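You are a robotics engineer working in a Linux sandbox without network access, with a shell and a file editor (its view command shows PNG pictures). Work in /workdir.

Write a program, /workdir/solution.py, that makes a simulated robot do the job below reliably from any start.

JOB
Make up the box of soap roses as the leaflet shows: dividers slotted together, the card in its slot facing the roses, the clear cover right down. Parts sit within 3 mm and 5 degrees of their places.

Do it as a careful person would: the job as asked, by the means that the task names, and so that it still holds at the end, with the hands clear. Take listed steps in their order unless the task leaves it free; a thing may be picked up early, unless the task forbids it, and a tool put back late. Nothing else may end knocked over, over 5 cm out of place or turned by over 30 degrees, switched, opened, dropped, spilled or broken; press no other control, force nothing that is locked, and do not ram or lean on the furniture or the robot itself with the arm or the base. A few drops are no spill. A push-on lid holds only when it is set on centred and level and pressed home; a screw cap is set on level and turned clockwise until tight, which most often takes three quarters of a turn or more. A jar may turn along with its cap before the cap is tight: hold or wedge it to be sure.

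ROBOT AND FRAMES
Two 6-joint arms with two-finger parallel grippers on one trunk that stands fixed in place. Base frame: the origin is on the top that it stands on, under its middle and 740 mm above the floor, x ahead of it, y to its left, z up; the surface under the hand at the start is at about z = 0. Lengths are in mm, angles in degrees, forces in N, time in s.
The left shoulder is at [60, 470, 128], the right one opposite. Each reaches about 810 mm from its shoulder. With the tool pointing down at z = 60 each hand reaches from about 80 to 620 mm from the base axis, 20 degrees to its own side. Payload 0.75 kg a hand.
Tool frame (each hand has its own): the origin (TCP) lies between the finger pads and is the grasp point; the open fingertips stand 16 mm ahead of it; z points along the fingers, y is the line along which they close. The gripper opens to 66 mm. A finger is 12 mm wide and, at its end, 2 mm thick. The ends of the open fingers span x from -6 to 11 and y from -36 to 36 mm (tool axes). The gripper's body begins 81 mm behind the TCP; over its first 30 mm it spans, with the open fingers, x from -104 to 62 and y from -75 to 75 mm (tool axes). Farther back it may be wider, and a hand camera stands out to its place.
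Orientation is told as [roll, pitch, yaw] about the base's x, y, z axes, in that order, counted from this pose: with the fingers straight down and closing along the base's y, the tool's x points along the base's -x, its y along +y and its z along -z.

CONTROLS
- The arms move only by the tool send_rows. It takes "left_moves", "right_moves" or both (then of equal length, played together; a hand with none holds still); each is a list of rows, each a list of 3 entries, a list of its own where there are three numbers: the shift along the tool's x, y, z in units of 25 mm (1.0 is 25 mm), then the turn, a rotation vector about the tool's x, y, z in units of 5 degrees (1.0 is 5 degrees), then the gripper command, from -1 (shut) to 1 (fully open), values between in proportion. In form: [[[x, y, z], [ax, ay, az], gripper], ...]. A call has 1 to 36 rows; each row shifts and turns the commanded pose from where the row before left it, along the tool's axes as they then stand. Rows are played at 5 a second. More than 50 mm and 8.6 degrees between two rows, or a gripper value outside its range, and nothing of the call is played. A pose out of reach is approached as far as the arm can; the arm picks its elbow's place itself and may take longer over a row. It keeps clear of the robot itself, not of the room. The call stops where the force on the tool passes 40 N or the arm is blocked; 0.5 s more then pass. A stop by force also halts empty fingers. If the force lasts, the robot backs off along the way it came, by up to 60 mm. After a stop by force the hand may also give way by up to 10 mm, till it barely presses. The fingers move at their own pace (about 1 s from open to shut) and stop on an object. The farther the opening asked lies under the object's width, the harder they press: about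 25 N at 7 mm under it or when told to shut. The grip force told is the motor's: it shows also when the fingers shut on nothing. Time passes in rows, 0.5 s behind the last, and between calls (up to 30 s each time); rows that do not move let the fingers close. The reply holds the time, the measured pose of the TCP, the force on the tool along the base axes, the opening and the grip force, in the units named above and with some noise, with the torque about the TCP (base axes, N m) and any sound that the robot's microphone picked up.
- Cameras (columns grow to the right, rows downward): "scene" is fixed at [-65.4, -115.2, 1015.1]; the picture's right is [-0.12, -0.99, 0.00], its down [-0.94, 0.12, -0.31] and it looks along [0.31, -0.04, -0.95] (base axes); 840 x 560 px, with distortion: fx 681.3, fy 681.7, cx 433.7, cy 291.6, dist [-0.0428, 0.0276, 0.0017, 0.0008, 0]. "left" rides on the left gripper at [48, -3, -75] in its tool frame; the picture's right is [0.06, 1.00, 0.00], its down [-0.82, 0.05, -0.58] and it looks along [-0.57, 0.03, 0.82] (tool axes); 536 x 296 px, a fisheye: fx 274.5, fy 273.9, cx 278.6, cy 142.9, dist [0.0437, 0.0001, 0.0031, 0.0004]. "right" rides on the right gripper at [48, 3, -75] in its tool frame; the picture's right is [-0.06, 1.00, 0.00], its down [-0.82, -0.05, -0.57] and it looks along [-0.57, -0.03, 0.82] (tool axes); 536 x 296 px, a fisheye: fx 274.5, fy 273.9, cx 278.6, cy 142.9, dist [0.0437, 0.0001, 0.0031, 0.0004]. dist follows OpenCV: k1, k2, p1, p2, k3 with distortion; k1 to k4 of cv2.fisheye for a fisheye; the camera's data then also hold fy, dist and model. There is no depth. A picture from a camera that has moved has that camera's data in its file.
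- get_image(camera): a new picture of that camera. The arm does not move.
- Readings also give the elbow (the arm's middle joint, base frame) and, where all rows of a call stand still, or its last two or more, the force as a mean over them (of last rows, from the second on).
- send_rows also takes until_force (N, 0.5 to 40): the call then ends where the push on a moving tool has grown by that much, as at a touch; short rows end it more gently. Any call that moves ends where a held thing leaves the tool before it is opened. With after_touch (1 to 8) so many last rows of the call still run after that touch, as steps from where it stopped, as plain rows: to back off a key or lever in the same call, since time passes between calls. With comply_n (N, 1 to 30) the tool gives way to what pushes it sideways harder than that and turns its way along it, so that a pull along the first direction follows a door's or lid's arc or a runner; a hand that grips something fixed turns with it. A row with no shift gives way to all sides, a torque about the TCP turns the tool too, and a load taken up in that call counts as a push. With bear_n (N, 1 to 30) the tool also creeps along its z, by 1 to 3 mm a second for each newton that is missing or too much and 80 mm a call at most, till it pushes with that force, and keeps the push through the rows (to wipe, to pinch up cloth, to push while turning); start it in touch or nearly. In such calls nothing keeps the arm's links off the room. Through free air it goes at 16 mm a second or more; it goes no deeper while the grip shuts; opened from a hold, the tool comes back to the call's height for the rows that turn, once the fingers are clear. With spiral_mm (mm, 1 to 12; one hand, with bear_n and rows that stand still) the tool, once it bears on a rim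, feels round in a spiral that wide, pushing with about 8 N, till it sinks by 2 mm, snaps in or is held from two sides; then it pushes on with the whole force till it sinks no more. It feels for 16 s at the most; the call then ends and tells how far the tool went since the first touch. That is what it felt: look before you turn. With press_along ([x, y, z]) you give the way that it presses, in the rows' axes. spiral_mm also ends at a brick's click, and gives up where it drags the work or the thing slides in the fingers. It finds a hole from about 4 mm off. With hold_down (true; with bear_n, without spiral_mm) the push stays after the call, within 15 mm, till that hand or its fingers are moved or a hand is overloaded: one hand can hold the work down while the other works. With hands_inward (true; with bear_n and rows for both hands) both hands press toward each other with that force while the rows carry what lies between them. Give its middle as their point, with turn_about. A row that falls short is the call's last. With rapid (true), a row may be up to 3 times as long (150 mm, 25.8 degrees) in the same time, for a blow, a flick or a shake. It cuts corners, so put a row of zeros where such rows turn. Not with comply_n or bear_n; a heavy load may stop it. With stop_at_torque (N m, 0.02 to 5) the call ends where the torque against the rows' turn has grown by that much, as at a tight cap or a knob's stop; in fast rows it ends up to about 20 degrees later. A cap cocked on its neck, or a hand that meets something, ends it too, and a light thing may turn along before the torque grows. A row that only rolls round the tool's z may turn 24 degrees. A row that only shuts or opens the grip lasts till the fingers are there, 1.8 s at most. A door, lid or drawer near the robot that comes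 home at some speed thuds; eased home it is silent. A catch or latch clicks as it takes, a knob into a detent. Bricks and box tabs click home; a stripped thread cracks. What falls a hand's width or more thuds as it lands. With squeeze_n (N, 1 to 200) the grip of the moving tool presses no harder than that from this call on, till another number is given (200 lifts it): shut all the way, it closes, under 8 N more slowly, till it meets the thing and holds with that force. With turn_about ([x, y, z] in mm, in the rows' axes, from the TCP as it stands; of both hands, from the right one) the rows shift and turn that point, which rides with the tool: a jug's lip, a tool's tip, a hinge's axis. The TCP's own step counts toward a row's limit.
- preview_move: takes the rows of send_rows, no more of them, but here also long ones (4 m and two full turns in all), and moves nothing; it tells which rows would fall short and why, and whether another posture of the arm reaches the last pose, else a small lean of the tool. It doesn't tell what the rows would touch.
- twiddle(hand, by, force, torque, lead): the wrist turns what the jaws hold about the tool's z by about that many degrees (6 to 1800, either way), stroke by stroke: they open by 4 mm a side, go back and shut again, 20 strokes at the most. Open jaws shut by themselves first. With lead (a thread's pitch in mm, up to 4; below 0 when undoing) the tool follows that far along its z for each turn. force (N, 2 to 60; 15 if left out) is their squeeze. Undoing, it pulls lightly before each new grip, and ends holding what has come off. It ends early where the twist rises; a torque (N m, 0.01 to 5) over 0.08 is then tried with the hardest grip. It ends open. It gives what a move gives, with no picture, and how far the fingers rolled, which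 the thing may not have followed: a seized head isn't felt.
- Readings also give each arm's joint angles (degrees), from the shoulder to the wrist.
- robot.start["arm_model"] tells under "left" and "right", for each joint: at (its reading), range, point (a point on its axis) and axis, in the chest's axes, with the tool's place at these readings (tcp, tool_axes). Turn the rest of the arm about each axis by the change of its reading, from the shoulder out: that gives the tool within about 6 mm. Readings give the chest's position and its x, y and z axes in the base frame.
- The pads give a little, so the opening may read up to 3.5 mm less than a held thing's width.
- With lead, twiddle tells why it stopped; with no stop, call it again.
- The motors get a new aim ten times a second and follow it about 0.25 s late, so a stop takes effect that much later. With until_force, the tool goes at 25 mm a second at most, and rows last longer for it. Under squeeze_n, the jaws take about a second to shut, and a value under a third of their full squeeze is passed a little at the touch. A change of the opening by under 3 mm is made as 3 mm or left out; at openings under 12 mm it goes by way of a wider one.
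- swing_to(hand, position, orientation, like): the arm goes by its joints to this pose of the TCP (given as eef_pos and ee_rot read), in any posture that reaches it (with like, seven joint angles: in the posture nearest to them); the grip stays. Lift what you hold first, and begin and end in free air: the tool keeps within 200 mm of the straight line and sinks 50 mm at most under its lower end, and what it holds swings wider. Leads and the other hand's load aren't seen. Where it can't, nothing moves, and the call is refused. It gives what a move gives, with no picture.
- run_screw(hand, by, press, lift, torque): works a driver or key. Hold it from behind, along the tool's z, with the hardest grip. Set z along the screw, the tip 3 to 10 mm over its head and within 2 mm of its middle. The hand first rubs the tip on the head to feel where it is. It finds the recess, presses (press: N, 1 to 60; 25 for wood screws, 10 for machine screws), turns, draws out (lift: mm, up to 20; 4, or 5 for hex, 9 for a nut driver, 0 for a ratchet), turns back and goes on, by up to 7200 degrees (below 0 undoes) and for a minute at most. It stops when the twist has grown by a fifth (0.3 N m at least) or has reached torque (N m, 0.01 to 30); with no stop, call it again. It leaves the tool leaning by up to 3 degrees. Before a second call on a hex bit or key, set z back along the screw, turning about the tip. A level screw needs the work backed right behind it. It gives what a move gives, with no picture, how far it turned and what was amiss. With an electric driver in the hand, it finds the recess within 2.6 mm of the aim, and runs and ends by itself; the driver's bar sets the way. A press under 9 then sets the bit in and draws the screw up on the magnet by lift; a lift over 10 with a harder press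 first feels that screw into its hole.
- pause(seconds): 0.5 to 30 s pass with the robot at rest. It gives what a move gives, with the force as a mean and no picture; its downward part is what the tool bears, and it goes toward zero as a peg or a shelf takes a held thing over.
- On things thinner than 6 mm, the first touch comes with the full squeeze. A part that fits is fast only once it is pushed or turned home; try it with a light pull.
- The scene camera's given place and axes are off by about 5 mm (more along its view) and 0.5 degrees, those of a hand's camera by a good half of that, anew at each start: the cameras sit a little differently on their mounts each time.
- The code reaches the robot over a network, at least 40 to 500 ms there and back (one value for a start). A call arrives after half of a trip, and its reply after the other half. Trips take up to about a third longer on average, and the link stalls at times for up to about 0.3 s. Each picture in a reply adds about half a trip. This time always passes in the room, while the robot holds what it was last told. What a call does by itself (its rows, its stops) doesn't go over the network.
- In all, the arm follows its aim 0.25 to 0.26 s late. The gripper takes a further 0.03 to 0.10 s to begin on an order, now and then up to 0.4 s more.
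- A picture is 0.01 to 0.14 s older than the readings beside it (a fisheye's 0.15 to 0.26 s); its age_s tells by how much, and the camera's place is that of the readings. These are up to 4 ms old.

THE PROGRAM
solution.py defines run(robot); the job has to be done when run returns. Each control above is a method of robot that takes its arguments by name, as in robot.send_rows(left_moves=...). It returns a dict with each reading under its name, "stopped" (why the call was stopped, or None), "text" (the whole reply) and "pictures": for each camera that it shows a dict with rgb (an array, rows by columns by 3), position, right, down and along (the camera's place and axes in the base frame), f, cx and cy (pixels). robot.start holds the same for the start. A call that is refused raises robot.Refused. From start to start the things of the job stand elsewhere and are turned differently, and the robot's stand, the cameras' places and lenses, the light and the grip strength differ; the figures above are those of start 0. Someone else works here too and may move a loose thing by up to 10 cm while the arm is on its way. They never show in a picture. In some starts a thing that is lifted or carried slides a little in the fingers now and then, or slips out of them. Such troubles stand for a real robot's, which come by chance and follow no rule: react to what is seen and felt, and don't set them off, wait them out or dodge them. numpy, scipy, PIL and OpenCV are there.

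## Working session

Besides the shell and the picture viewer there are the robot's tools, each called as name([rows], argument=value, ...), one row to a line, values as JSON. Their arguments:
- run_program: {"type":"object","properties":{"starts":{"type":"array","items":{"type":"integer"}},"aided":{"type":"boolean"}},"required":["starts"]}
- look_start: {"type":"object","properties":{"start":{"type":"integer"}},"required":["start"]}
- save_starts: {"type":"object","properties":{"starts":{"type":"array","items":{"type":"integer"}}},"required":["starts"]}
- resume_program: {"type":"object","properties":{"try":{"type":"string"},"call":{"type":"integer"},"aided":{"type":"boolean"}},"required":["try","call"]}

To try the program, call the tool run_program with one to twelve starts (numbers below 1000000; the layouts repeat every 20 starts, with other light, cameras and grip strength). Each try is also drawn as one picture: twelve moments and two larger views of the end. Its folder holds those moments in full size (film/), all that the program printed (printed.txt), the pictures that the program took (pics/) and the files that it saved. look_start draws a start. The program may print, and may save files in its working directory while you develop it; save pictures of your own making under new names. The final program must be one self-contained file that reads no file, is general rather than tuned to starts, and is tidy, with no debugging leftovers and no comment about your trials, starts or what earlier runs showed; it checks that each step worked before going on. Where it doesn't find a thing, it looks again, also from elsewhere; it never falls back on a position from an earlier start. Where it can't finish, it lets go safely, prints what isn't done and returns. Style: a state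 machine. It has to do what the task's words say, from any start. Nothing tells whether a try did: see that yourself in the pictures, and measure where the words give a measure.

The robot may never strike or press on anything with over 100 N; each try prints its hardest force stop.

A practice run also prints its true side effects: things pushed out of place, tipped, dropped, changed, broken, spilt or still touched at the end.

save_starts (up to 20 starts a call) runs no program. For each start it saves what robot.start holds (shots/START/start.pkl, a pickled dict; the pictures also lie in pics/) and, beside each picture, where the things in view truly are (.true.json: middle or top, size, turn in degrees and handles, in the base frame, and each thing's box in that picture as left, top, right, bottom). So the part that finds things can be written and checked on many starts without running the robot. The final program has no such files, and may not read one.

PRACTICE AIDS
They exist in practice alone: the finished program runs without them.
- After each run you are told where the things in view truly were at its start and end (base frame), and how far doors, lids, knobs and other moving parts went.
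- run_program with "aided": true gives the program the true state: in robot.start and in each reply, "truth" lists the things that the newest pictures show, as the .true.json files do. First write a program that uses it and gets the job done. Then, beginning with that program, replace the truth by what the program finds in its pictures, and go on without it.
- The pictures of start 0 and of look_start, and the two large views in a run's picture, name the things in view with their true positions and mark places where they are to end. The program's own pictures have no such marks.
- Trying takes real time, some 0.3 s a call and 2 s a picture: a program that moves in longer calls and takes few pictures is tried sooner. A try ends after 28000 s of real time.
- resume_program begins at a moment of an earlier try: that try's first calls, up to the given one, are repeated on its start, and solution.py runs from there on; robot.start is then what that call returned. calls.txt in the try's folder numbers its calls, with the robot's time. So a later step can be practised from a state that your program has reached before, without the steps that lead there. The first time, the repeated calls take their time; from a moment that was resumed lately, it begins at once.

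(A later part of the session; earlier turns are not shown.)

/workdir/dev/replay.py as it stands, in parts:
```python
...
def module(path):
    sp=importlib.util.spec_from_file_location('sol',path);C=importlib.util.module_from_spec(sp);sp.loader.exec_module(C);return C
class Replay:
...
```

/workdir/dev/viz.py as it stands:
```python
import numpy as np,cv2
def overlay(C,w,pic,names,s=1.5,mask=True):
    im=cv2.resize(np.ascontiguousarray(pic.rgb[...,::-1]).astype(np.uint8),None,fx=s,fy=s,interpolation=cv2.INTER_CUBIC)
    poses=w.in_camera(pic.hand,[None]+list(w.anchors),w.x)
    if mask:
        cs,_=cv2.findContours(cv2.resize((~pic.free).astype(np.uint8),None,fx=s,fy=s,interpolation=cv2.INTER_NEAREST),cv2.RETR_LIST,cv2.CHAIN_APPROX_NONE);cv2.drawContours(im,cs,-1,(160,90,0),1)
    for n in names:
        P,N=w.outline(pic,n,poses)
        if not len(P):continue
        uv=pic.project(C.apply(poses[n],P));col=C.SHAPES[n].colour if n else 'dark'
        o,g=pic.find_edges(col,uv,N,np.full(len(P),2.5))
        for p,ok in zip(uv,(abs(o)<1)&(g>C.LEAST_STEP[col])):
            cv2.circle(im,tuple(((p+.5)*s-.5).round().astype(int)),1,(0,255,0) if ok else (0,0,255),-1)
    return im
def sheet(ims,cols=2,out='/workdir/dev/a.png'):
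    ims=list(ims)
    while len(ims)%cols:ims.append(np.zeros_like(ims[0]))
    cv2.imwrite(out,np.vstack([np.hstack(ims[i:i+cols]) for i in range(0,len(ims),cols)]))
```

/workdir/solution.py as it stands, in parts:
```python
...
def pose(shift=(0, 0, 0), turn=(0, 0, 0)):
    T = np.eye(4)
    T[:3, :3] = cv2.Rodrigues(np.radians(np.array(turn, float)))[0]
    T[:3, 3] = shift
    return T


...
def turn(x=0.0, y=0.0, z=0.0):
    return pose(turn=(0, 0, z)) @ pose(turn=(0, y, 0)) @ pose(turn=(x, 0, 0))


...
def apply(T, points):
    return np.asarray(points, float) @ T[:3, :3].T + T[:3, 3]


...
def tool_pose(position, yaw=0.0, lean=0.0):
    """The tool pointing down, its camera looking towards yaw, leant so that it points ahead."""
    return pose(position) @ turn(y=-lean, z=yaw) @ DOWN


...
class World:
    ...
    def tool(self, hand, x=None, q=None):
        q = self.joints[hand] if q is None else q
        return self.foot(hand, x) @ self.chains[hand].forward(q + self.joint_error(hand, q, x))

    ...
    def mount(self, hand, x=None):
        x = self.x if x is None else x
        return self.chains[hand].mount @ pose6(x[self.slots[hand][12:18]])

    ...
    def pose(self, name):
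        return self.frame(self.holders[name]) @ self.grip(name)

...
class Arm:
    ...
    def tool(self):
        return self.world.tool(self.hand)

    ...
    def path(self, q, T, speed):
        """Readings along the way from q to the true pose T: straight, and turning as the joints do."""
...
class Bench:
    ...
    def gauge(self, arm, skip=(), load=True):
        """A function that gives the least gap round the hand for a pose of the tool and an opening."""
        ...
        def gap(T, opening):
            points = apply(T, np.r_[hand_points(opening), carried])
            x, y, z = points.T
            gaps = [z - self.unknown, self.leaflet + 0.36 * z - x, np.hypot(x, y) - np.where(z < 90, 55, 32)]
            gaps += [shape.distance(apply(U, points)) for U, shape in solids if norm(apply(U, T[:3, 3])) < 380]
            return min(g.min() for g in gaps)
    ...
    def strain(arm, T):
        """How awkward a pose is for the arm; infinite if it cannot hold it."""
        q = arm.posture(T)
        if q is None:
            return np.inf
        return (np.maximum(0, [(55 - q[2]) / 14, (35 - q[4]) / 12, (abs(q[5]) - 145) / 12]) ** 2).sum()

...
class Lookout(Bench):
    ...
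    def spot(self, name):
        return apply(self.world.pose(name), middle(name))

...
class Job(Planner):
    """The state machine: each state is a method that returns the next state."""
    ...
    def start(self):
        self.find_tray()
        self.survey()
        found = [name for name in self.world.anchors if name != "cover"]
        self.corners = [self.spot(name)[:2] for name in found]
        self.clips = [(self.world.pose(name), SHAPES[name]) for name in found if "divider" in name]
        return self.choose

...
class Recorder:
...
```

```bash
cd /workdir; cat src/e_search.py src/f_arm.py src/g_bench.py
```

```text
# ---------------------------------------------------------------- finding things

def plan_grid(centre, half, step):
    """A square of points on a level plane."""
    u = np.arange(-half, half + step / 2, step)
    return np.stack(np.meshgrid(u, u, [0.0], indexing="ij"), -1)[:, :, 0] + centre


def search_tray(picture, centre, half=300):
    """The best match for the tray's dark rim: its score and its pose, which may be turned round."""
    step = 3.0
    grid = plan_grid((centre[0], centre[1], BOARD_TOP + RIM - 2), half, step)
    rgb, seen = picture.sample(grid)
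    value = rgb.max(2)
    dark = np.clip((0.55 - value / np.percentile(value[seen], 70)) / 0.15, 0, 1) * seen
    dark = dark.astype(np.float32)
    rim = (cv2.dilate(dark, np.ones((3, 3), np.uint8)) - 0.55) * seen
    light = (0.35 - dark) * seen
    patch, best = plan_grid((0, 0, 0), 150, step), (-np.inf, None)
    for yaw in np.arange(0, 180, 3.0):
        local = apply(turn(z=-yaw), patch)
        out = np.maximum(np.abs(local[..., 0]) - 94, np.abs(local[..., 1]) - 66)
        score = 0
        for image, area in ((rim, np.abs(out) < 2), (light, (out < -14) & (out > -40)),
                            (light, (out > 16) & (out < 26))):
            weight = 2.0 if image is rim else 0.7
            score = score + weight * cv2.filter2D(image.astype(np.float32), -1, area / area.sum(),
                                                  borderType=cv2.BORDER_CONSTANT)
        at = np.unravel_index(score.argmax(), score.shape)
        if score[at] > best[0]:
            best = score[at], pose((*grid[at][:2], BOARD_TOP), (0, 0, yaw))
    return best


class Pattern:
    """Groups of points of a standing thing that have a colour (weight above 0) or lack it."""

    def __init__(self, colour, seed, period, groups):
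        self.colour, self.seed, self.period, self.groups = colour, np.array(seed, float), period, groups

    def rate(self, pictures, places):
        """For places (x, y, yaw), the evidence from -1 to 1; what is out of sight counts as 0."""
        cos, sin = np.cos(np.radians(places[:, 2:])), np.sin(np.radians(places[:, 2:]))
        total = 0
        for colour, weight, (x, y, z) in ((c, w, p.T) for c, w, p in self.groups):
            points = np.stack(np.broadcast_arrays(places[:, :1] + cos * x - sin * y,
                                                  places[:, 1:2] + sin * x + cos * y, BOARD_TOP + z), -1)
            samples = [picture.sample(points, picture.masks[colour]) for picture in pictures]
            votes = sum((2 * values - 1) * seen for values, seen in samples)
            total = total + weight * (votes / np.maximum(1, sum(seen for _, seen in samples))).mean(1)
        return total / sum(abs(weight) for _, weight, _ in self.groups)

    def search(self, pictures, allowed, count=1, apart=35):
        """The best places, as (rating, pose), among those whose middle is allowed."""
        seeds = np.vstack([p.on_plane(np.argwhere((p.masks[self.colour] > 0.6) & p.free)[:, ::-1],
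                                      BOARD_TOP + self.seed[2]) for p in pictures])
        seeds = np.unique(np.rint(seeds[:, :2] / 5), axis=0) * 5
        seeds = seeds[allowed(seeds)]
        yaws = np.arange(0, self.period, 6.0)
        seeds = seeds[::len(seeds) * len(yaws) // 30000 + 1]
        places = np.c_[np.repeat(seeds, len(yaws), 0), np.tile(yaws, len(seeds))]
        ratings, found = self.rate(pictures, places) if len(places) else [], []
        while len(places) and len(found) < count + 2:
            best = places[ratings.argmax()]
            for step in (2.0, 0.7):
                near = best + lattice(*[np.arange(-3, 4) * step] * 2, np.arange(-2, 3) * step)
                close = self.rate(pictures, near)
                best = near[close > close.max() - 0.01].mean(0)
            found.append((close.max(), pose((*best[:2], BOARD_TOP), (0, 0, best[2]))))
            far = norm(places[:, :2] - best[:2]) > apart
            places, ratings = places[far], ratings[far]
        return sorted(found, key=lambda hit: -hit[0])[:count]


def divider_pattern(length):
    along, end = np.linspace(-1, 1, 10) * (length / 2 - 5), length / 2
    return Pattern("gold", (0, 0, 17), 180, [
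        ("gold", 3, lattice(along, [0], [13, 23])),
        ("gold", 1, lattice([5 - end, end - 5], [0], [7, 15, 23])),
        ("gold", -1, lattice(along[::2], [0], [-9, 38])),
        ("gold", -1.5, lattice([-end - 6, end + 6, -end - 16, end + 16], [0], [15]))])


def rose_pattern(colour):
    return Pattern(colour, (0, 0, 26), 1, [(colour, 2, np.r_[circle(17, 26), circle(8, 34, 6)]),
                                           (colour, -1, circle(33, 26))])


PATTERNS = {
    "long divider": divider_pattern(187),
    "short divider": divider_pattern(125),
    "card": Pattern("ink", (0, 0, 23), 360, [
        ("ink", 1, lattice([-2, 2], [0], [21, 25])),
        ("script", 1, lattice([-16, -8, 8, 16], [0], [46])),
        ("ink", -1, np.r_[lattice([-28, -12, 12, 28], [0], [16, 24, 33]), lattice([-28, 28], [0], [46])]),
        ("white", 2, lattice([-28, -14, 14, 28], [0], [16, 25, 34])),
        ("white", -1, np.r_[lattice([-43, 43], [0], [8, 20]), lattice([-25, 0, 25], [0], [-8])])]),
    "pink rose": rose_pattern("pink"),
    "purple rose": rose_pattern("purple"),
    "cover": Pattern("red", (0, 0, COVER_TOP + 8), 180, [
        ("red", 3, lattice([-90, -75, -60, -45, 45, 60, 75, 90], [0], [COVER_TOP])),
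        ("red", 1, lattice([-26, 26], [-9, 9], [COVER_TOP + 10])),
        ("red", -1, lattice([-80, -60, 60, 80], [-14, 14], [COVER_TOP])),
        ("red", -0.5, lattice([-115, 115], [0], [COVER_TOP + 3]))]),
}


# ---------------------------------------------------------------- moving an arm

DEAD_BAND = np.array([0.2, 0.6, 0.35, 0.15, 0.15, 0.25])
FAST, GENTLE, SLOW = 36.0, 12.0, 3.0     # mm a row at the most


class Arm:
    """Takes the true tool along given poses, making up for the joints' offsets and friction."""

    def __init__(self, robot, world, hand):
        self.robot, self.world, self.hand = robot, world, hand
        self.chain = world.chains[hand]
        self.aim = read_pose(robot.start, hand)
        self.way, self.lag, self.band = np.zeros(6), np.zeros(6), DEAD_BAND
        self.jaws = FULL_OPENING
        self.note(robot.start)

    def note(self, reply):
        listed = np.array(reply[self.hand + "_joint angles"])[Chain.JOINTS]
        solved = self.chain.solve(read_pose(reply, self.hand), listed)
        self.joints = listed if solved is None or np.abs(solved - listed).max() > 1 else solved
        self.opening = reply[self.hand + "_gripper_width"]
        self.force = np.array(reply[self.hand + "_force"])
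        self.world.moved(self.hand, self.joints)

    @property
    def tool(self):
        return self.world.tool(self.hand)

    def posture(self, T):
        """The readings for the true pose T, if the arm holds it with room to spare; else None."""
        q = self.world.readings_for(self.hand, T)
        if q is None or (q < self.chain.limits[:, 0] + 7).any() or (q > self.chain.limits[:, 1] - 7).any():
            return None
        return q if q[2] > 24 and q[4] > 12 and abs(q[3]) < 80 else None

    def path(self, q, T, speed):
        """Readings along the way from q to the true pose T: straight, and turning as the joints do."""
        end = self.posture(T)
        if end is None:
            raise Trouble(f"the {self.hand} hand cannot reach {np.rint(T[:3, 3])}")
        a, b = (self.chain.forward(k)[:3, 3] for k in (q, end))
        turning = np.abs(end - q)[3:].sum() + abs(end[0] - q[0])
        count = int(np.ceil(1.3 * max(norm(b - a) / speed, turning / min(7.0, speed / 2.5)) + 0.01))
        way = []
        for step in np.arange(1, count + 1) / count:
            share = step - 0.3 * np.sin(2 * np.pi * step) / (2 * np.pi)
            mixed = q + share * (end - q)
            U = self.chain.forward(mixed)
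            U[:3, 3] = a + share * (b - a)
            straight = self.chain.solve(U, mixed)
            way.append(mixed if straight is None else straight)
        return way

    def move(self, *poses, speed=FAST, rest=1, free=True, **options):
        """Moves through the poses; returns why the robot stopped on the way, or None."""
        way = [self.joints]
        for T in poses:
            way += self.path(way[-1], T, speed)
        aims = []
        for before, q in zip(way, way[1:]):
            self.way = np.clip(self.way + (q - before) / 0.12, -1, 1)
            aims.append(self.chain.forward(q + self.way * self.band + self.lag))
        stopped = self.play(aims + aims[-1:] * rest, **options)
        if free and not stopped:
            short = np.clip(way[-1] - self.joints, -2, 2)
            self.lag += 0.5 * np.abs(self.way) * short
            self.band = np.clip(self.band + 0.2 * self.way * short, 0.5 * DEAD_BAND, 2 * DEAD_BAND)
        return stopped

    def miss(self, T, point=FINGER_TIP):
        """How far a point of the tool is from where the pose T would have it, and the turn."""
        return np.r_[apply(self.tool, point) - apply(T, point), difference(self.tool, T)[3:]]

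    def settle(self, T, point=FINGER_TIP, within=0.7, tries=6):
        """Nudges the arm against its friction till a point of the tool stands where T would have it."""
        for _ in range(tries):
            miss = self.miss(T, point)
            if norm(miss[:2]) < within and abs(miss[2]) < 1.5 and norm(miss[3:]) < 0.6:
                break
            self.move(T, speed=SLOW)

    def play(self, aims, **options):
        rows = []
        for aim in aims:
            gap = difference(aim, self.aim)
            count = int(max(norm(gap[:3]) / 48, norm(gap[3:]) / 8.3)) + 1
            for left in range(count, 0, -1):
                step = between(self.aim, aim, 1 / left)
                shift, spin = np.split(twist(inverse(self.aim) @ step), 2)
                rows.append([(shift / 25).tolist(), (spin / 5).tolist(), 2 * self.jaws / FULL_OPENING - 1])
                self.aim = step
        for first in range(0, len(rows), 36):
            reply = self.robot.send_rows(**{self.hand + "_moves": rows[first:first + 36]}, **options)
            self.note(reply)
            if reply["stopped"]:
                self.aim = self.chain.forward(self.joints + self.lag)
                self.way = np.zeros(6)
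                return reply["stopped"]
        return None

    def set_jaws(self, opening, rows=2, **options):
        self.jaws = float(np.clip(opening, 0, FULL_OPENING))
        return self.play([self.aim] * rows, **options)

    def picture(self):
        data = self.robot.get_image(camera=self.hand)["pictures"][self.hand]
        picture = Picture(data, self.hand, self.joints, self.opening)
        self.world.register(picture)
        return picture


# ---------------------------------------------------------------- moving about the bench

PARKED = {"left": tool_pose((210, 340, 250), -20), "right": tool_pose((240, -430, 260), 20)}
SIGHT = 28.0        # the angle from the tool's axis at which the camera sees most between the fingers
ALL_ROUND = np.arange(0, 360, 30)


class Bench:
    """Moves one arm at a time, clear of all that is known to stand on the bench."""

    def __init__(self, robot):
        self.world = World({hand: Chain(robot.start, hand) for hand in HANDS})
        self.arms = {hand: Arm(robot, self.world, hand) for hand in HANDS}
        self.parked = set()
        self.unknown = 105.0    # below this height there may be things that the filter does not hold
        self.leaflet = 470.0    # the leaflet leans back from beyond this x

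    def held(self, hand):
        return next((name for name, holder in self.world.holders.items() if holder == hand), None)

    def gauge(self, arm, skip=(), load=True):
        """A function that gives the least gap round the hand for a pose of the tool and an opening."""
        world, held = self.world, self.held(arm.hand)
        solids = [(inverse(world.pose(name)), SHAPES[name]) for name in world.anchors
                  if name not in skip and name != held]
        solids.append((inverse(world.tool(OTHER[arm.hand])), HAND_SHAPE))
        carried = apply(world.grip(held), SHAPES[held].underside()) if held and load else np.empty((0, 3))

        def gap(T, opening):
            points = apply(T, np.r_[hand_points(opening), carried])
            x, y, z = points.T
            gaps = [z - self.unknown, self.leaflet + 0.36 * z - x, np.hypot(x, y) - np.where(z < 90, 55, 32)]
            gaps += [shape.distance(apply(U, points)) for U, shape in solids if norm(apply(U, T[:3, 3])) < 380]
            return min(g.min() for g in gaps)
        return gap

    @staticmethod
    def strain(arm, T):
        """How awkward a pose is for the arm; infinite if it cannot hold it."""
        q = arm.posture(T)
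        if q is None:
            return np.inf
        return (np.maximum(0, [(55 - q[2]) / 14, (35 - q[4]) / 12, (abs(q[5]) - 145) / 12]) ** 2).sum()

    def take_turn(self, hand):
        """Parks the other arm, and gives the arm that is to move."""
        self.park(OTHER[hand])
        return self.arms[hand]

    def park(self, hand):
        if hand not in self.parked:
            self.travel(self.arms[hand], PARKED[hand])
            self.parked.add(hand)

    @staticmethod
    def above(arm, T, height, limit):
        """T brought up to the height and back to the limit in x, and in towards the shoulder if need be."""
        U = pose((min(0, limit - T[0, 3]), 0, max(0, height - T[2, 3]))) @ T
        inward = unit(arm.chain.shoulder[:2] - U[:2, 3])
        poses = (pose((*inward * back, 0)) @ U for back in range(0, 81, 10))
        return next((V for V in poses if arm.posture(V) is not None), None)

    def route(self, arm, T, margin):
        """The lowest way up, across and down that leaves the margin all round."""
        here, gap, opening = arm.tool, self.gauge(arm), max(arm.opening, arm.jaws)
        if norm(T[:2, 3] - here[:2, 3]) < 12 and norm(difference(T, here)[3:]) < 6:
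            return [T]
        routes = []
        for height, limit in itertools.product(range(90, 271, 30), (500, 370)):
            way = [self.above(arm, U, height, x) for U, x in ((here, 500), (here, limit), (T, limit), (T, 500))]
            if any(U is None for U in way):
                continue
            steps = [arm.posture(way[0])]
            for U in way[1:]:
                steps += arm.path(steps[-1], U, FAST)
            least = min(gap(self.world.tool(arm.hand, q=q), opening) for q in steps)
            if least > margin:
                return way + [T]
            routes.append((least, way + [T]))
        least, way = max(routes, key=lambda route: route[0], default=(0, None))
        if least < 5:
            raise Trouble(f"the {arm.hand} hand has no free way to {np.rint(T[:3, 3])}")
        return way

    def travel(self, arm, T, margin=22, speed=FAST):
        self.parked.discard(arm.hand)
        way = self.route(arm, T, margin)
        way = [U for U, V in zip(way, way[1:]) if norm(difference(U, V)) > 1] + [T]
        stopped = arm.move(*way, speed=speed)
        if stopped:
            raise Trouble(f"the {arm.hand} arm stopped on its way: {stopped}")

    def view_pose(self, arm, point, distance, slant, yaws=ALL_ROUND, margin=24):
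        """The handiest pose from which the camera sees the point at about that slant from the vertical."""
        gap, options = self.gauge(arm), []
        for farther in (0, 50, 110):
            sight = arm.chain.mount[:3, 3] + (distance + farther) * apply(turn(y=-SIGHT), (0, 0, 1))
            for yaw, extra in itertools.product(yaws, (-12, 0, 12, 24) if slant > 30 else (0, 12, 24)):
                T = tool_pose(point, yaw, slant + extra - SIGHT) @ pose(-sight)
                swing = abs(wrap(heading(T) - heading(arm.tool)))
                options.append((self.strain(arm, T) + abs(extra) / 8 + farther / 25 + swing / 120, T))
            options.sort(key=lambda option: option[0])
            while options and options[0][0] < (np.inf if farther > 100 else 2 + farther / 25):
                _, T = options.pop(0)
                if gap(T, FULL_OPENING) > margin:
                    return T
        raise Trouble(f"the {arm.hand} camera cannot get a view of {np.rint(point)}")
```

```bash
cd /workdir; cat src/h_lookout.py src/i_plan.py src/j_job.py
```

```text
# ---------------------------------------------------------------- finding and measuring the things

SURVEY = [("right", tool_pose((230, -160, 240), 0, -15)), ("right", tool_pose((250, -340, 250), 0, -15)),
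          ("right", tool_pose((300, -290, 260), -90, -15)), ("right", tool_pose((300, -130, 230), 70)),
          ("left", tool_pose((230, 130, 240), 0, -15)), ("left", tool_pose((330, 290, 240), -80, -10)),
          ("left", tool_pose((240, 0, 230), -20, -5)), ("left", tool_pose((230, 260, 250), 0, -15)),
          ("right", tool_pose((230, -460, 260), 0, -15)), ("right", tool_pose((300, -400, 250), 110, -15))]
LEAST_RATING = {"cover": 0.45, "card": 0.5}


def doubt(name):
    """How far a part may be from where a search puts it: plates lean, the cover may tilt."""
    shape = SHAPES[name]
    if isinstance(shape, Rose):
        return np.r_[5, 5, 0.3, 0, 0, 0]
    return np.r_[5, 5, 3, 2.5, 2.5, 3] if name == "cover" else np.r_[5, 5, 0.2, 2.5, 0.1, 3]


def middle(name):
    return np.array([0, 0, {"tray": FLOOR, "cover": 55, "card": 30}.get(name, 20)])


def face_to_cameras(T, pictures):
    """The card's pose, turned so that its printed face (towards -y) is the one that shows the dot."""
    dot, votes = apply(T, [(0, 0, 23)]), 0
    for picture in pictures:
        ink, seen = picture.sample(dot, picture.masks["script"])
        votes += (ink * seen).sum() * unit(apply(inverse(T), picture.camera[:3, 3]))[1]
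    return T @ turn(z=180 * (votes > 0))


class Lookout(Bench):
    """Searches for things with the hand cameras and keeps their poses up to date."""

    def __init__(self, robot):
        super().__init__(robot)
        self.calibrated = set()

    def spot(self, name):
        return apply(self.world.pose(name), middle(name))

    def shoot(self, arm, T):
        if not self.held(arm.hand):
            arm.jaws = FULL_OPENING
        self.travel(arm, T)
        picture = arm.picture()
        if self.world.sigma(arm.hand)[12:15].max() > 0.08 and arm.opening > FULL_OPENING - 2:
            self.world.fit(picture, [None], 20)
        return picture

    def view(self, hand, point, distance, slant, yaws=ALL_ROUND):
        arm = self.take_turn(hand)
        return self.shoot(arm, self.view_pose(arm, point, distance, slant, yaws))

    def confirm(self, picture, name, reach=12, guess=None):
        """Fits a thing to a picture: True if it is there, False if it is not, None if too little shows."""
        twin = self.world.clone()
        fit = twin.fit(picture, [name], reach, guess)[name]
        there = None if fit.expected < 20 else fit.share > 0.55 and fit.matched >= 14
        if there:
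            self.world.adopt(twin)
        self.world.register(picture)
        say("confirm", name, there, fit, show=(twin, picture, [name]))  #D
        return there

    def tray_in(self, picture, near, half):
        self.world.register(picture)
        rating, guess = search_tray(picture, near, half)
        say("tray search", rating, twist(guess))  #D
        return guess if rating > 0.6 else None

    def find_tray(self, hands=HANDS):
        """Searches the bench for the tray and tells its front from its back."""
        for hand, T in SURVEY:
            guess = self.tray_in(self.shoot(self.take_turn(hand), T), (300, -130), 300) if hand in hands else None
            if guess is None:
                continue
            first = self.view(hand, guess[:3, 3], 320, 8)
            guess = self.tray_in(first, guess[:2, 3], 180)
            if guess is None:
                continue
            yaw = heading(self.arms[hand].tool @ DOWN)
            second = self.view(hand, guess[:3, 3], 270, 12, yaw + np.r_[-110, -80, -50, 50, 80, 110])
            twin = self.world.clone()
            best, turned = twin.choose([first, second], "tray", [guess, guess @ turn(z=180)], STANDING * 40)
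            say("tray", best, turned, twist(twin.pose("tray")), show=(twin, second, ["tray"]))  #D
            if best.share > 0.6 and best.merit > turned.merit + 0.06:
                self.world.adopt(twin)
                self.calibrated.add(hand)
                return
        raise Trouble("the tray was not found")

    def calibrate(self, hand):
        """Has the arm's errors measured against the tray before the arm is first relied on."""
        for slant in (10, 25, 35):
            if hand in self.calibrated:
                return
            picture = self.view(hand, self.spot("tray"), 320, slant)
            guess = self.tray_in(picture, self.spot("tray"), 180)
            if guess is None:
                continue
            if abs(wrap(heading(guess) - heading(self.world.pose("tray")))) > 90:
                guess = guess @ turn(z=180)
            if self.confirm(picture, "tray", 16, guess):
                yaw = heading(self.arms[hand].tool @ DOWN)
                if self.confirm(self.view(hand, self.spot("tray"), 270, 20, (yaw - 40, yaw + 40)), "tray"):
                    self.calibrated.add(hand)
        if hand not in self.calibrated:
            raise Trouble(f"the {hand} camera does not see the tray")

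    def missing(self):
        return [name for name in KIND if name not in self.world.anchors]

    def recognise(self, pictures):
        """Puts the missing parts where these pictures show them; returns the places of weak matches."""
        world, hints = self.world, []
        for picture in pictures:
            world.register(picture)

        def vacant(places):
            points = np.c_[places, np.full(len(places), BOARD_TOP + 20)]
            free = (places[:, 0] > 90) & (places[:, 0] < self.leaflet + 20) & (np.abs(places[:, 1]) < 650)
            for other in world.anchors:
                if SHAPES[other].colour == STEPS[kind][0].colour:
                    free &= SHAPES[other].distance(apply(inverse(world.pose(other)), points)) > 15
            return free

        for kind in STEPS:
            names = [name for name in self.missing() if KIND[name] == kind]
            for name, (rating, T) in zip(names, PATTERNS[kind].search(pictures, vacant, len(names)) if names else []):
                say("search", name, rating, twist(T)[[0, 1, 5]])  #D
                if rating > LEAST_RATING.get(kind, 0.7):
                    world.put(name, face_to_cameras(T, pictures) if kind == "card" else T, doubt(name))
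                elif rating > 0.15:
                    hints.append(apply(T, middle(name)))
        return hints

    def survey(self):
        """Looks over the bench till all parts are found, and takes a closer look where one might be."""
        pictures, visited = [], []
        for count, (hand, T) in enumerate(SURVEY, 1):
            self.calibrate(hand)
            pictures.append(self.shoot(self.take_turn(hand), T))
            self.confirm(pictures[-1], "tray")
            if count < 6:
                continue
            for hint in self.recognise(pictures):
                if self.missing() and all(norm(hint - other) > 40 for other in visited):
                    visited.append(hint)
                    pictures.append(self.view("left" if hint[1] > 0 else "right", hint, 300, 25))
                    self.recognise(pictures)
            if not self.missing():
                break
        self.unknown = BOARD_TOP + 10
        self.leaflet = max([self.spot(name)[0] + 47 for name in self.world.anchors if name == "long divider"],
                           default=self.leaflet)


# ---------------------------------------------------------------- choosing hands and grips

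def pinch(along, height, lean):
    """The tool's pose on a part, with the fingertips at that place."""
    return tool_pose((along, 0, height), 0, lean) @ pose(-FINGER_TIP)


def plate_grips(height, offsets, facings=(0,)):
    return [(abs(along) / 35 + (along > 0) * 0.5 + (lean / 25) ** 2, turn(z=facing) @ pinch(along, height, lean))
            for along, lean, facing in itertools.product(offsets, (0, 10, 20, 30), facings)]


def middle_grips(height):
    return [((lean / 16) ** 2, pinch(0, height, lean)) for lean in (0, 12, 24)]


@dataclass
class Handling:
    grips: list         # (cost, the tool's pose on the part)
    spins: tuple        # the turns that leave the part looking the same
    width: float        # between the pads
    approach: float     # the opening before it is gripped
    release: float      # the opening that lets it go
    entry: float        # how high above its seat it first meets the box
    squeeze: float = 200


ROSE = Handling(middle_grips(22), tuple(range(0, 360, 15)), 46, 64, 52, 28, 5)
HANDLING = {
    "long divider": Handling(plate_grips(15.5, (0, -15, -46)), (0, 180), 2, 22, 12, 25.5),
    "short divider": Handling(plate_grips(15.5, (-17, -28, -40, 17)), (0, 180), 2, 22, 12, 28),
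    "card": Handling(plate_grips(43, (0,), (0, 180)), (0,), 1, 22, 10, 25.5),
    "pink rose": ROSE,
    "purple rose": ROSE,
    "cover": Handling(middle_grips(COVER_TOP + 3), (0, 180), 14, 40, 30, 26),
}
HOVER = 40.0
DETOUR = 3.5    # the cost of passing a part from one hand to the other


@dataclass
class Task:
    name: str
    seat: np.ndarray
    hand: str
    grip: np.ndarray
    direct: bool


class Planner(Lookout):
    """Works out which hand takes which part to which seat, and with what grip."""

    def stance(self, arm, gap, T, handling, grip, opening):
        """The handiest way to hold a part that stands at T: its cost, and the spin that it takes."""
        options = []
        for spin in handling.spins if norm((T[:3, 3] - arm.chain.shoulder)[:2]) < 760 else ():
            tool = T @ turn(z=spin) @ grip
            cost = self.strain(arm, raised(tool, HOVER))
            if cost < np.inf and (room := gap(tool, opening)) > 0.5:
                options.append((cost + max(0, 6 - room) ** 2 / 9, turn(z=spin)))
        return min(options, key=lambda option: option[0], default=(np.inf, None))

    def costs(self, hand, T, handling, opening, skip):
        arm = self.arms[hand]
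        gap = self.gauge(arm, skip, load=False)
        return np.array([self.stance(arm, gap, T, handling, grip, opening)[0] for _, grip in handling.grips])

    def standing(self, name):
        """A part's pose as it is to be gripped: a plate that leans in its clips counts as upright."""
        T = self.world.pose(name)
        if name == "cover":
            return T
        return pose(apply(T, (0, 0, 4)) - (0, 0, 4), (0, 0, heading(T)))

    def plan(self, names, seats):
        """The first task of the best pairing of like parts with seats."""
        handling, tray = HANDLING[KIND[names[0]]], self.world.pose("tray")
        own = np.array([cost for cost, _ in handling.grips])
        picks = {(hand, name): own + self.costs(hand, self.standing(name), handling, handling.approach, [name])
                 for hand in HANDS for name in names}
        places = {(hand, i): self.costs(hand, tray @ seat, handling, handling.release, names)
                  for hand in HANDS for i, seat in enumerate(seats)}

        def best(name, i):
            options = []
            for hand, direct in itertools.product(HANDS, (True, False)):
                rest = places[hand, i] if direct else (own + places[OTHER[hand], i]).min() + DETOUR
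                total = picks[hand, name] + rest
                if direct or handling is ROSE:
                    options.append((total.min(), Task(name, seats[i], hand, handling.grips[total.argmin()][1], direct)))
            return min(options, key=lambda option: option[0])

        pairings = ([best(name, i) for i, name in enumerate(order)] for order in itertools.permutations(names))
        pairing = min(pairings, key=lambda tasks: sum(min(cost, 30) for cost, _ in tasks))
        cost, task = min(pairing, key=lambda option: option[0])
        say("plan", cost, task.name, task.seat[:2, 3], task.hand, twist(task.grip @ pose(FINGER_TIP) @ DOWN), task.direct)  #D
        if cost == np.inf:
            raise Trouble(f"no hand can bring the {task.name} to its seat")
        return task

    def relay_place(self, task, corners, clips):
        """A free place on the board, within the corners, at which both hands can hold a rose."""
        world, arm = self.world, self.arms[task.hand]
        hull = cv2.convexHull(np.float32(corners))
        grid = lattice(np.arange(150, 450, 10), np.arange(-150, 150, 10), [BOARD_TOP + 8])
        grid = grid[[cv2.pointPolygonTest(hull, tuple(point[:2]), True) > -15 for point in grid]]
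        solids = [(world.pose(name), SHAPES[name]) for name in world.anchors if name != task.name] + clips
        room = np.min([shape.distance(apply(inverse(T), grid)) for T, shape in solids], 0)
        reach = np.max([norm((grid - self.arms[hand].chain.shoulder)[:, :2]) for hand in HANDS], 0)
        penalty = np.maximum(0, reach - 530) + 3 * np.maximum(0, 50 - room) + 1e3 * (room < 33)
        gap = self.gauge(arm, load=False)
        for point in grid[np.argsort(penalty)[:min(12, (penalty < 1e3).sum())]]:
            T = pose((*point[:2], BOARD_TOP))
            cost, spin = self.stance(arm, gap, T, ROSE, task.grip, ROSE.approach)
            if cost + self.costs(OTHER[task.hand], T, ROSE, ROSE.approach, [task.name]).min() < 6:
                return T @ spin
        raise Trouble("there is no free place to pass a rose on")


# ---------------------------------------------------------------- the job

class Job(Planner):
    """The state machine: each state is a method that returns the next state."""

    def __init__(self, robot):
        super().__init__(robot)
        self.seats = {}     # the parts that are in, with their seats
        self.task = None
        self.corners, self.clips = [], []

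    @property
    def handling(self):
        return HANDLING[KIND[self.task.name]]

    def start(self):
        self.find_tray()
        self.survey()
        found = [name for name in self.world.anchors if name != "cover"]
        self.corners = [self.spot(name)[:2] for name in found]
        self.clips = [(self.world.pose(name), SHAPES[name]) for name in found if "divider" in name]
        return self.choose

    def choose(self):
        waiting = [name for name in KIND if name not in self.seats]
        if not waiting:
            return self.finish
        kind = KIND[waiting[0]]
        names = [name for name in waiting if KIND[name] == kind]
        if set(names) & set(self.missing()):
            raise Trouble(f"a {kind} was not found")
        seats = [seat for seat in STEPS[kind][1] if not any(seat is taken for taken in self.seats.values())]
        self.task = self.plan(names, seats)
        return self.pick

    def inspect(self, hand, name):
        if isinstance(SHAPES[name], Rose):
            picture = self.view(hand, self.spot(name), 190, 10)
        else:
            sideways = heading(self.world.pose(name)) + np.r_[45:136:22.5, 225:316:22.5]
            picture = self.view(hand, self.spot(name), 320 if name == "cover" else 230, 35, sideways)
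        self.confirm(picture, "tray")
        if not self.confirm(picture, name, 16):
            raise Trouble(f"the {name} is not where it was")

    def pick(self):
        world, task, handling, name = self.world, self.task, self.handling, self.task.name
        arm = self.take_turn(task.hand)
        self.inspect(task.hand, name)
        gap = self.gauge(arm, [name])
        _, spin = self.stance(arm, gap, self.standing(name), handling, task.grip, handling.approach)
        if spin is None:
            raise Trouble(f"the {name} cannot be gripped")

        def target(height):
            return raised(self.standing(name) @ spin @ task.grip, height)

        arm.jaws = handling.approach
        self.travel(arm, target(HOVER))
        if self.confirm(arm.picture(), name) is False:
            raise Trouble(f"the {name} is not where it was")
        report("before grip", world, name)  #D
        arm.move(target(20), speed=GENTLE)
        arm.settle(target(20), within=1.0)
        for height in (9, 0):
            arm.move(target(height), speed=SLOW)
        arm.settle(target(0), within=1.5, tries=2)
        say("at grip", arm.miss(target(0)))  #D
        arm.set_jaws(0, squeeze_n=handling.squeeze)
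        say("shut", arm.opening, arm.force, arm.miss(target(0)))  #D
        off = twist(task.grip @ inverse(arm.tool) @ self.standing(name) @ spin)
        held = pose6(off * (1, 0, 1, 0, 1, 0))
        world.put(name, inverse(task.grip) @ held, self.slack(name) * 0.4, task.hand)
        if arm.move(raised(arm.tool, 25), speed=SLOW, free=False):
            raise Trouble(f"the {name} did not come up")
        self.confirm(arm.picture(), name)
        report("lifted", world, name)  #D
        return self.place if task.direct else self.relay

    @staticmethod
    def slack(name):
        """How a part may shift and turn in the fingers."""
        if isinstance(SHAPES[name], Rose):
            return np.r_[2, 0.8, 1.2, 0, 0, 0]
        return np.r_[2, 1, 2, 3, 4, 4] if name == "cover" else np.r_[2, 0.5, 2, 1.5, 3, 0.6]

    def relay(self):
        world, task = self.world, self.task
        arm = self.arms[task.hand]
        T = self.relay_place(task, self.corners, self.clips)
        say("relay at", T[:3, 3])  #D
        down = T @ inverse(world.grip(task.name))
        self.travel(arm, raised(down, 25))
        for height in (8, -1):
            arm.move(raised(down, height), speed=SLOW, free=height > 0)
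        self.let_go(arm, ROSE.approach)
        world.put(task.name, T, doubt(task.name))
        return self.choose

    def let_go(self, arm, opening):
        arm.set_jaws(opening)
        name = self.held(arm.hand)
        T = self.world.pose(name)
        self.world.forget(name)
        arm.move(raised(arm.tool, 12), speed=SLOW, free=False)
        arm.move(raised(arm.tool, 35), speed=GENTLE)
        return T

    def watch(self, arm, name, seat):
        """Brings the other hand's camera to where it sees the part go in."""
        watcher, T = self.arms[OTHER[arm.hand]], self.world.pose("tray") @ seat
        point = apply(T, middle(name) + (0, 0, 15))
        way = point - watcher.chain.shoulder
        yaws = np.degrees(np.arctan2(way[1], way[0])) + np.arange(-70, 71, 10)
        for least in (30, 15):
            with contextlib.suppress(Trouble):
                oblique = yaws[np.abs(wrap(yaws - heading(T), 180)) > least]
                self.travel(watcher, self.view_pose(watcher, point, 300, 60, oblique, 15), 15)
                return [watcher]
        return []

    def sight(self, arms, name):
        """Measures the tray and a part afresh with the cameras of these arms."""
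        pictures = [arm.picture() for arm in arms]
        if not any([self.confirm(picture, "tray") for picture in pictures]):
            raise Trouble("the tray is not where it was")
        if not any([self.confirm(picture, name, 16) for picture in reversed(pictures)]):
            raise Trouble(f"the {name} is not where it should be")
        report("sight", self.world, name)  #D

    def place(self):
        world, task, handling, name = self.world, self.task, self.handling, self.task.name
        arm = self.arms[task.hand]
        gap = self.gauge(arm, load=False)
        _, spin = self.stance(arm, gap, world.pose("tray") @ task.seat, handling, task.grip, handling.release)
        if spin is None:
            raise Trouble(f"the {name} cannot be brought to its seat")
        seat = task.seat @ spin

        def target(height):
            return world.pose("tray") @ raised(seat, height) @ inverse(world.grip(name))

        self.travel(arm, target(80 if name == "cover" else handling.entry + 22))
        arms = [arm] if handling is ROSE else [arm, *self.watch(arm, name, seat)]
        world.loosen(name, self.slack(name))
        self.sight(arms, name)
        foot = world.grip(name)[:3, 3]
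        arm.move(target(handling.entry + 9), speed=GENTLE)
        arm.settle(target(handling.entry + 9), foot, 1.0)
        if handling is not ROSE:
            self.sight(arms, name)
        arm.move(target(handling.entry + 3), speed=SLOW)
        arm.settle(target(handling.entry + 3), foot)
        for height in np.linspace(handling.entry - 2, -1, 6):
            arm.move(target(height), speed=SLOW, free=handling is ROSE and height > 0)
            say("down", height, arm.miss(target(height), foot), arm.force)  #D
            if handling is not ROSE:
                world.loosen("tray", STANDING * 1.0)
                world.loosen(name, self.slack(name) * 0.3)
                self.sight(arms[-1:], name)
        self.let_go(arm, handling.release)
        world.put(name, seat, self.slack(name) if handling is not ROSE else doubt(name), "tray")
        world.loosen("tray", STANDING * 1.0)
        arm.set_jaws(FULL_OPENING)
        self.sight(arms, name)
        self.seats[name] = task.seat
        return self.choose

    def finish(self):
        for hand in HANDS:
            self.park(hand)
```

```bash
cd /workdir; cat dev/rec.py dev/x_job.py dev/build.py dev/pics.py dev/zoom.py dev/replay.py dev/off.py; ls runs; tail -30 runs/013_start0/debug.txt
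```

```text
import pickle,traceback,os,time
T0=time.time()
np.set_printoptions(precision=2,suppress=True,linewidth=200)
REC=None
def say(*a,show=None):
    if REC is None:return
    if show and REC.replay:REC.robot.show(len(REC.log),*show)
    print(f'[{len(REC.log)}]',*[round(float(v),2) if isinstance(v,(float,np.floating)) else v for v in a],file=REC.out,flush=True)
def truth(*names):
    T=REC.last.get('truth') or []
    return [(t['name'][:9],t['centre'],t['yaw'],t['tilt']) for t in T if any(n in t['name'] for n in names)]
def in_tray(*names):
    T=REC.last.get('truth') or [];tr=[t for t in T if t['name']=='gift tray']
    if not tr:return None
    U=inverse(pose((*tr[0]['centre'][:2],9),(0,0,tr[0]['yaw'])))
    return [(t['name'][:9],apply(U,t['centre']).round(1).tolist(),float(wrap(t['yaw']-tr[0]['yaw'])),t['tilt']) for t in T if any(n in t['name'] for n in names) and norm(apply(U,t['centre'])[:2])<130]
def report(label,w,name):
    if REC is None:return
    U=inverse(w.pose('tray'))@w.pose(name);c=apply(U,(0,0,{'cover':43.5,'card':29}.get(name,14 if 'div' in name else 20.5)));key=KIND[name].split()[0]
    T=REC.last.get('truth') or [];tr=[t for t in T if t['name']=='gift tray']
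    if tr:REC.tray=tr[0]
    out=''
    if getattr(REC,'tray',None):
        V=inverse(pose((*REC.tray['centre'][:2],9),(0,0,REC.tray['yaw'])));C=[t for t in T if key in t['name']]
        if C:t=min(C,key=lambda t:norm(apply(V,t['centre'])-c));out=f"true {apply(V,t['centre']).round(1)} {wrap(t['yaw']-REC.tray['yaw'],180):.0f} t{t['tilt']}"
    say(label,name,c.round(1),f'{wrap(heading(U),180):.1f} r{np.degrees(U[2,1]):.1f} p{-np.degrees(U[2,0]):.1f}',out,'tray',twist(w.pose('tray'))[[0,1,5]].round(1))
class Recorder:
    def __init__(s,robot):
        global REC
        REC=s;s.robot=robot;s.start=robot.start;s.Refused=robot.Refused;s.log=[];s.last=robot.start
        s.replay=type(robot).__name__=='Replay';s.out=None if s.replay else open('debug.txt','w')
    def __getattr__(s,name):
        def call(**kw):
            r=getattr(s.robot,name)(**kw);s.log.append((name,kw,r));s.last=r
            if r.get('stopped'):say('   STOP',r['stopped'])
            for line in r.get('text','').split('\n'):
                if 'sound' in line or 'hear' in line:say('   ',line[:200])
            return r
        return call
    def save(s):
        def slim(r):
            r=dict(r);r['pictures']={c:{k:v for k,v in p.items() if k!='rgb'} for c,p in (r.get('pictures') or {}).items()};return r
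        if not s.replay:pickle.dump((slim(s.start),[(n,k,slim(r)) for n,k,r in s.log]),open('log.pkl','wb'))
def run(robot):
    robot=Recorder(robot)
    try: main(robot)
    except Exception:
        if robot.replay:raise
        say(traceback.format_exc());print(traceback.format_exc()[-300:])
    finally: say('real',time.time()-T0,'cpu',time.process_time());robot.save()
def main(robot):
    job=Job(robot);state=job.start
    while state:
        say('==',state.__name__);state=state()
import glob,sys
src=''.join(open(f).read() for f in sorted(glob.glob('/workdir/src/*.py')))
open('/workdir/dev/core.py','w').write(src)
if len(sys.argv)>1:
    extra=''.join('\n\n'+open('/workdir/dev/'+f).read() for f in sys.argv[1:] if f!='final')
    open('/workdir/solution.py','w').write(src+extra)
"""python dev/pics.py RUNDIR cols scale calls...: plain pictures of the listed calls (a-b for ranges)."""
import sys;sys.path.insert(0,'/workdir/dev')
from replay import *
st,L=load('/workdir/runs/'+sys.argv[1]);s=float(sys.argv[3]);ims=[]
for a in sys.argv[4:]:
    lo,hi=map(int,a.split('-')) if '-' in a else (int(a),)*2
    for i in range(lo,min(hi,len(L))+1):
        for c,p in L[i-1][2]['pictures'].items():
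            im=cv2.resize(cv2.imread(p['file']),(int(536*s),int(296*s)),interpolation=cv2.INTER_CUBIC);cv2.putText(im,f'{i}{c[0]}',(5,20),0,.7,(0,255,255),2);ims.append(im)
sheet(ims,int(sys.argv[2]))
"""python dev/zoom.py RUN cols scale gamma call:x:y:w:h ..."""
import sys;sys.path.insert(0,'/workdir/dev')
from replay import *
st,L=load('/workdir/runs/'+sys.argv[1]);s=float(sys.argv[3]);g=float(sys.argv[4]);ims=[]
for a in sys.argv[5:]:
    i,x,y,w,h=map(int,a.split(':'));p=list(L[i-1][2]['pictures'].values())[0]
    im=cv2.getRectSubPix(cv2.imread(p['file']),(w,h),(x,y));im=cv2.resize(((im/255.)**g*255).astype(np.uint8),None,fx=s,fy=s,interpolation=cv2.INTER_CUBIC);cv2.putText(im,str(i),(5,20),0,.7,(0,255,255),2);ims.append(im)
sheet(ims,int(sys.argv[2]))
"""python dev/replay.py RUNDIR [own] [calls...]: replays a run offline; draws the overlays of the listed calls."""
import sys,pickle,glob,importlib.util,cv2,numpy as np
sys.path.insert(0,'/workdir/dev')
from viz import *
class End(BaseException):pass
def load(d):
    st,L=pickle.load(open(d+'/log.pkl','rb'));files=[f for f in sorted(glob.glob(d+'/pics/*.png')) if '/000_' not in f];i=0
    for n,k,r in L:
        for c,p in r['pictures'].items():p['file']=files[i];i+=1
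    return st,L
def module(path):
    sp=importlib.util.spec_from_file_location('sol',path);C=importlib.util.module_from_spec(sp);sp.loader.exec_module(C);return C
class Replay:
    Refused=ValueError
    def __init__(s,d,C,want=(),scale=1.5,crop=None):s.start,s.L=load(d);s.i=0;s.C=C;s.want=want;s.ims=[];s.scale=scale
    def __getattr__(s,name):
        def call(**kw):
            if s.i>=len(s.L) or (s.want and s.i>=max(s.want)):raise End
            n,k,r=s.L[s.i];s.i+=1
            if n!=name:print('diverged at',s.i);raise End
            for p in r['pictures'].values():p['rgb']=cv2.imread(p['file'])[...,::-1]
            return r
        return call
    def show(s,i,w,pic,names):
        if i in s.want:
            im=overlay(s.C,w,pic,names,s.scale);cv2.putText(im,str(i),(5,20),0,.7,(0,255,255),2);s.ims.append(im)
if __name__=='__main__':
    d='/workdir/runs/'+sys.argv[1];a=sys.argv[2:];C=module('/workdir/solution.py' if 'new' in a else d+'/solution.py')
    R=Replay(d,C,[int(v) for v in a if v.isdigit()],3 if 'big' in a else 1.7 if len(a)<7 else 1.2)
    try:C.run(R)
    except End:pass
    if R.ims:sheet(R.ims,1 if 'big' in a else 2 if len(a)<7 else 3)
"""Offline helpers: pictures of a run with the joints of both arms."""
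import sys,json;sys.path.insert(0,'/workdir/dev')
import core as C;from core import *;from viz import *;from replay import load
np.set_printoptions(precision=2,suppress=True,linewidth=200)
C.say=lambda *a,**k:None
def pictures(run):
    st,L=load('/workdir/runs/'+run);ch={h:Chain(st,h) for h in HANDS};last=st;out={}
    for i,(n,k,r) in enumerate(L,1):
        if 'left_eef_pos' in r:last=r
        for h,p in r['pictures'].items():
            if h=='scene':continue
            q={g:ch[g].solve(read_pose(last,g),np.array(last[g+'_joint angles'])[Chain.JOINTS]) for g in HANDS}
            pic=Picture({**p,'rgb':cv2.imread(p['file'])[...,::-1]},h,q[h],last[h+'_gripper_width']);pic.all=q;pic.truth=r.get('truth');out[i]=pic
    return st,ch,out
def true_pose(things,name,k=0):
    t=[t for t in things if name in t['name']][k];return pose((*t['centre'][:2],9),(0,0,t['yaw']))
002_start1
003_start0
004_start0
005_start0
006_start0
007_start1
007_start10
007_start13
007_start16
007_start4
007_start8
008_start0
009_start0
010_start0
011_start1
012_start0
013_start0
[3] tray search 1.23 [ 309. -166.    9.    0.    0.   90.]
[5] tray search 1.01 [ 315. -166.    9.    0.    0.   90.]
[7] tray 741/811 458/815 [ 289.93 -166.83    9.     -0.     -0.    -91.45]
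[9] confirm tray True 353/373
[11] confirm tray True 257/287
[13] confirm tray True 116/118
[15] confirm tray True 194/210
[16] Traceback (most recent call last):
  File "solution.py", line 1581, in run
    try: main(robot)
         ~~~~^^^^^^^
  File "solution.py", line 1591, in main
    say('==',state.__name__);state=state()
                                   ~~~~~^^
  File "solution.py", line 1380, in start
    self.survey()
    ~~~~~~~~~~~^^
  File "solution.py", line 1227, in survey
    self.calibrate(hand)
    ~~~~~~~~~~~~~~^^^^^^
  File "solution.py", line 1183, in calibrate
    picture = self.view(hand, self.spot("tray"), 320, slant)
  File "solution.py", line 1138, in view
    return self.shoot(arm, self.view_pose(arm, point, distance, slant, yaws))
                           ~~~~~~~~~~~~~~^^^^^^^^^^^^^^^^^^^^^^^^^^^^^^^^^^^
  File "solution.py", line 1083, in view_pose
    raise Trouble(f"the {arm.hand} camera cannot get a view of {np.rint(point)}")
<run_path>.Trouble: the left camera cannot get a view of [ 290. -167.   19.]

[16] real 58.97 cpu 3.96
```

```bash
cd /workdir; export OMP_NUM_THREADS=1 OPENBLAS_NUM_THREADS=1; cat > dev/t11.py <<'E'
import sys;sys.path.insert(0,'/workdir/dev')
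from replay import *
d='/workdir/runs/013_start0';C=module(d+'/solution.py');R=Replay(d,C);rec=C.Recorder(R);C.say=lambda *a,**k:None
job=C.Job(rec)
try:job.start()
except C.Trouble as e:print(e)
arm=job.arms['left'];gap=job.gauge(arm);point=job.spot('tray');print(job.world.x[job.world.slots['left']], job.arms['right'].tool[:3,3],job.parked)
for far in (0,50,110):
  sight = arm.chain.mount[:3, 3] + (320 + far) * C.apply(C.turn(y=-C.SIGHT), (0, 0, 1))
  for sl in (10,22,34,46,58):
    print(far,sl,[(int(y),round(job.strain(arm,T),1),round(gap(T,66))) for y in C.ALL_ROUND for T in [C.tool_pose(point,y,sl-C.SIGHT)@C.pose(-sight)] if job.strain(arm,T)<99])
E
python dev/t11.py
```

```text
the left camera cannot get a view of [ 290. -167.   19.]
[0. 0. 0. 0. 0. 0. 0. 0. 0. 0. 0. 0. 0. 0. 0. 0. 0. 0. 0. 0. 0. 0. 0. 0.] [ 238.59 -429.92  260.7 ] {'left', 'right'}
0 10 []
0 22 []
0 34 []
0 46 [(270, np.float64(0.0), 62), (300, np.float64(0.0), 60), (330, np.float64(0.5), 36)]
0 58 [(240, np.float64(0.1), 25), (270, np.float64(0.0), 25), (300, np.float64(0.0), 25), (330, np.float64(0.0), -14)]
50 10 []
50 22 []
50 34 []
50 46 [(270, np.float64(0.0), 97), (300, np.float64(0.0), 57), (330, np.float64(0.4), 0)]
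50 58 [(240, np.float64(0.2), 16), (270, np.float64(0.0), 51), (300, np.float64(0.0), 51), (330, np.float64(0.0), -22)]
110 10 []
110 22 []
110 34 []
110 46 [(270, np.float64(0.0), 138), (300, np.float64(0.0), 57), (330, np.float64(0.7), -23)]
110 58 [(240, np.float64(0.4), 2), (270, np.float64(0.0), 83), (300, np.float64(0.0), 57), (330, np.float64(0.0), -19)]
```

```bash
cd /workdir; python - <<'E'
p='src/g_bench.py';s=open(p).read()
s=s.replace("itertools.product(yaws, (-12, 0, 12, 24) if slant > 30 else (0, 12, 24))","itertools.product(yaws, range(-12 * (slant > 30), max(25, 60 - slant), 12))")
open(p,'w').write(s)
E
python dev/build.py rec.py x_job.py
```

```text
(no output)
```

run_program(starts=[0], aided=true)

```text
start 0: the program ran to its end; ended at 138 s after 67 calls; force stops 0; side effects: none; picture: runs/014_start0/film.png
truly, at the start (base frame, mm): gift tray middle [296.0, -169.0, 27.0], turned -91.0 degrees; long divider middle [443.0, -170.0, 23.0], turned -91.0 degrees; short divider middle [400.0, -20.0, 23.0], turned -1.0 degrees; short divider middle [401.0, 30.0, 23.0], turned -1.0 degrees; pink soap rose middle [245.0, -18.0, 30.0], turned -91.0 degrees; purple soap rose middle [246.0, 52.0, 29.0], turned -41.0 degrees; pink soap rose middle [247.0, 122.0, 30.0], turned 9.0 degrees; purple soap rose middle [317.0, 121.0, 29.0], turned 59.0 degrees; pink soap rose middle [452.0, 119.0, 30.0], turned 109.0 degrees; purple soap rose middle [385.0, 120.0, 29.0], turned 159.0 degrees; message card middle [440.0, -385.0, 38.0], turned -91.0 degrees; clear cover middle [304.0, -504.0, 52.0], turned -13.0 degrees; soap rose board middle [338.0, -169.0, 9.0], turned -91.0 degrees; soap rose leaflet middle [598.0, -96.0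, 133.0], turned -91.0 degrees; kraft stock box middle [688.0, 204.0, 23.0], turned -88.0 degrees
truly, at the end (base frame, mm): gift tray middle [297.0, -169.0, 27.0], turned -90.0 degrees; long divider middle [295.0, -168.0, 33.0], turned 90.0 degrees; short divider middle [400.0, -20.0, 23.0], turned -1.0 degrees; short divider middle [401.0, 30.0, 23.0], turned -1.0 degrees; pink soap rose middle [245.0, -18.0, 30.0], turned -91.0 degrees; purple soap rose middle [246.0, 52.0, 29.0], turned -41.0 degrees; pink soap rose middle [247.0, 122.0, 30.0], turned 9.0 degrees; purple soap rose middle [317.0, 121.0, 29.0], turned 59.0 degrees; pink soap rose middle [452.0, 120.0, 30.0], turned 109.0 degrees; purple soap rose middle [385.0, 120.0, 29.0], turned 159.0 degrees; message card middle [441.0, -385.0, 38.0], turned -91.0 degrees; clear cover middle [305.0, -504.0, 52.0], turned -13.0 degrees; soap rose board middle [339.0, -169.0, 9.0], turned -91.0 degrees; soap rose leaflet middle [598.0, -96.0, 133.0], turned -91.0 degrees; kraft stock box middle [688.0, 204.0, 23.0], turned -88.0 degrees
                          ~~~~~^^
  File "solution.py", line 1411, in pick
    self.inspect(task.hand, name)
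    ~~~~~~~~~~~~^^^^^^^^^^^^^^^^^
  File "solution.py", line 1406, in inspect
    raise Trouble(f"the {name} is not where it was")
<run_path>.Trouble: the short divider 1 is not where it was
```

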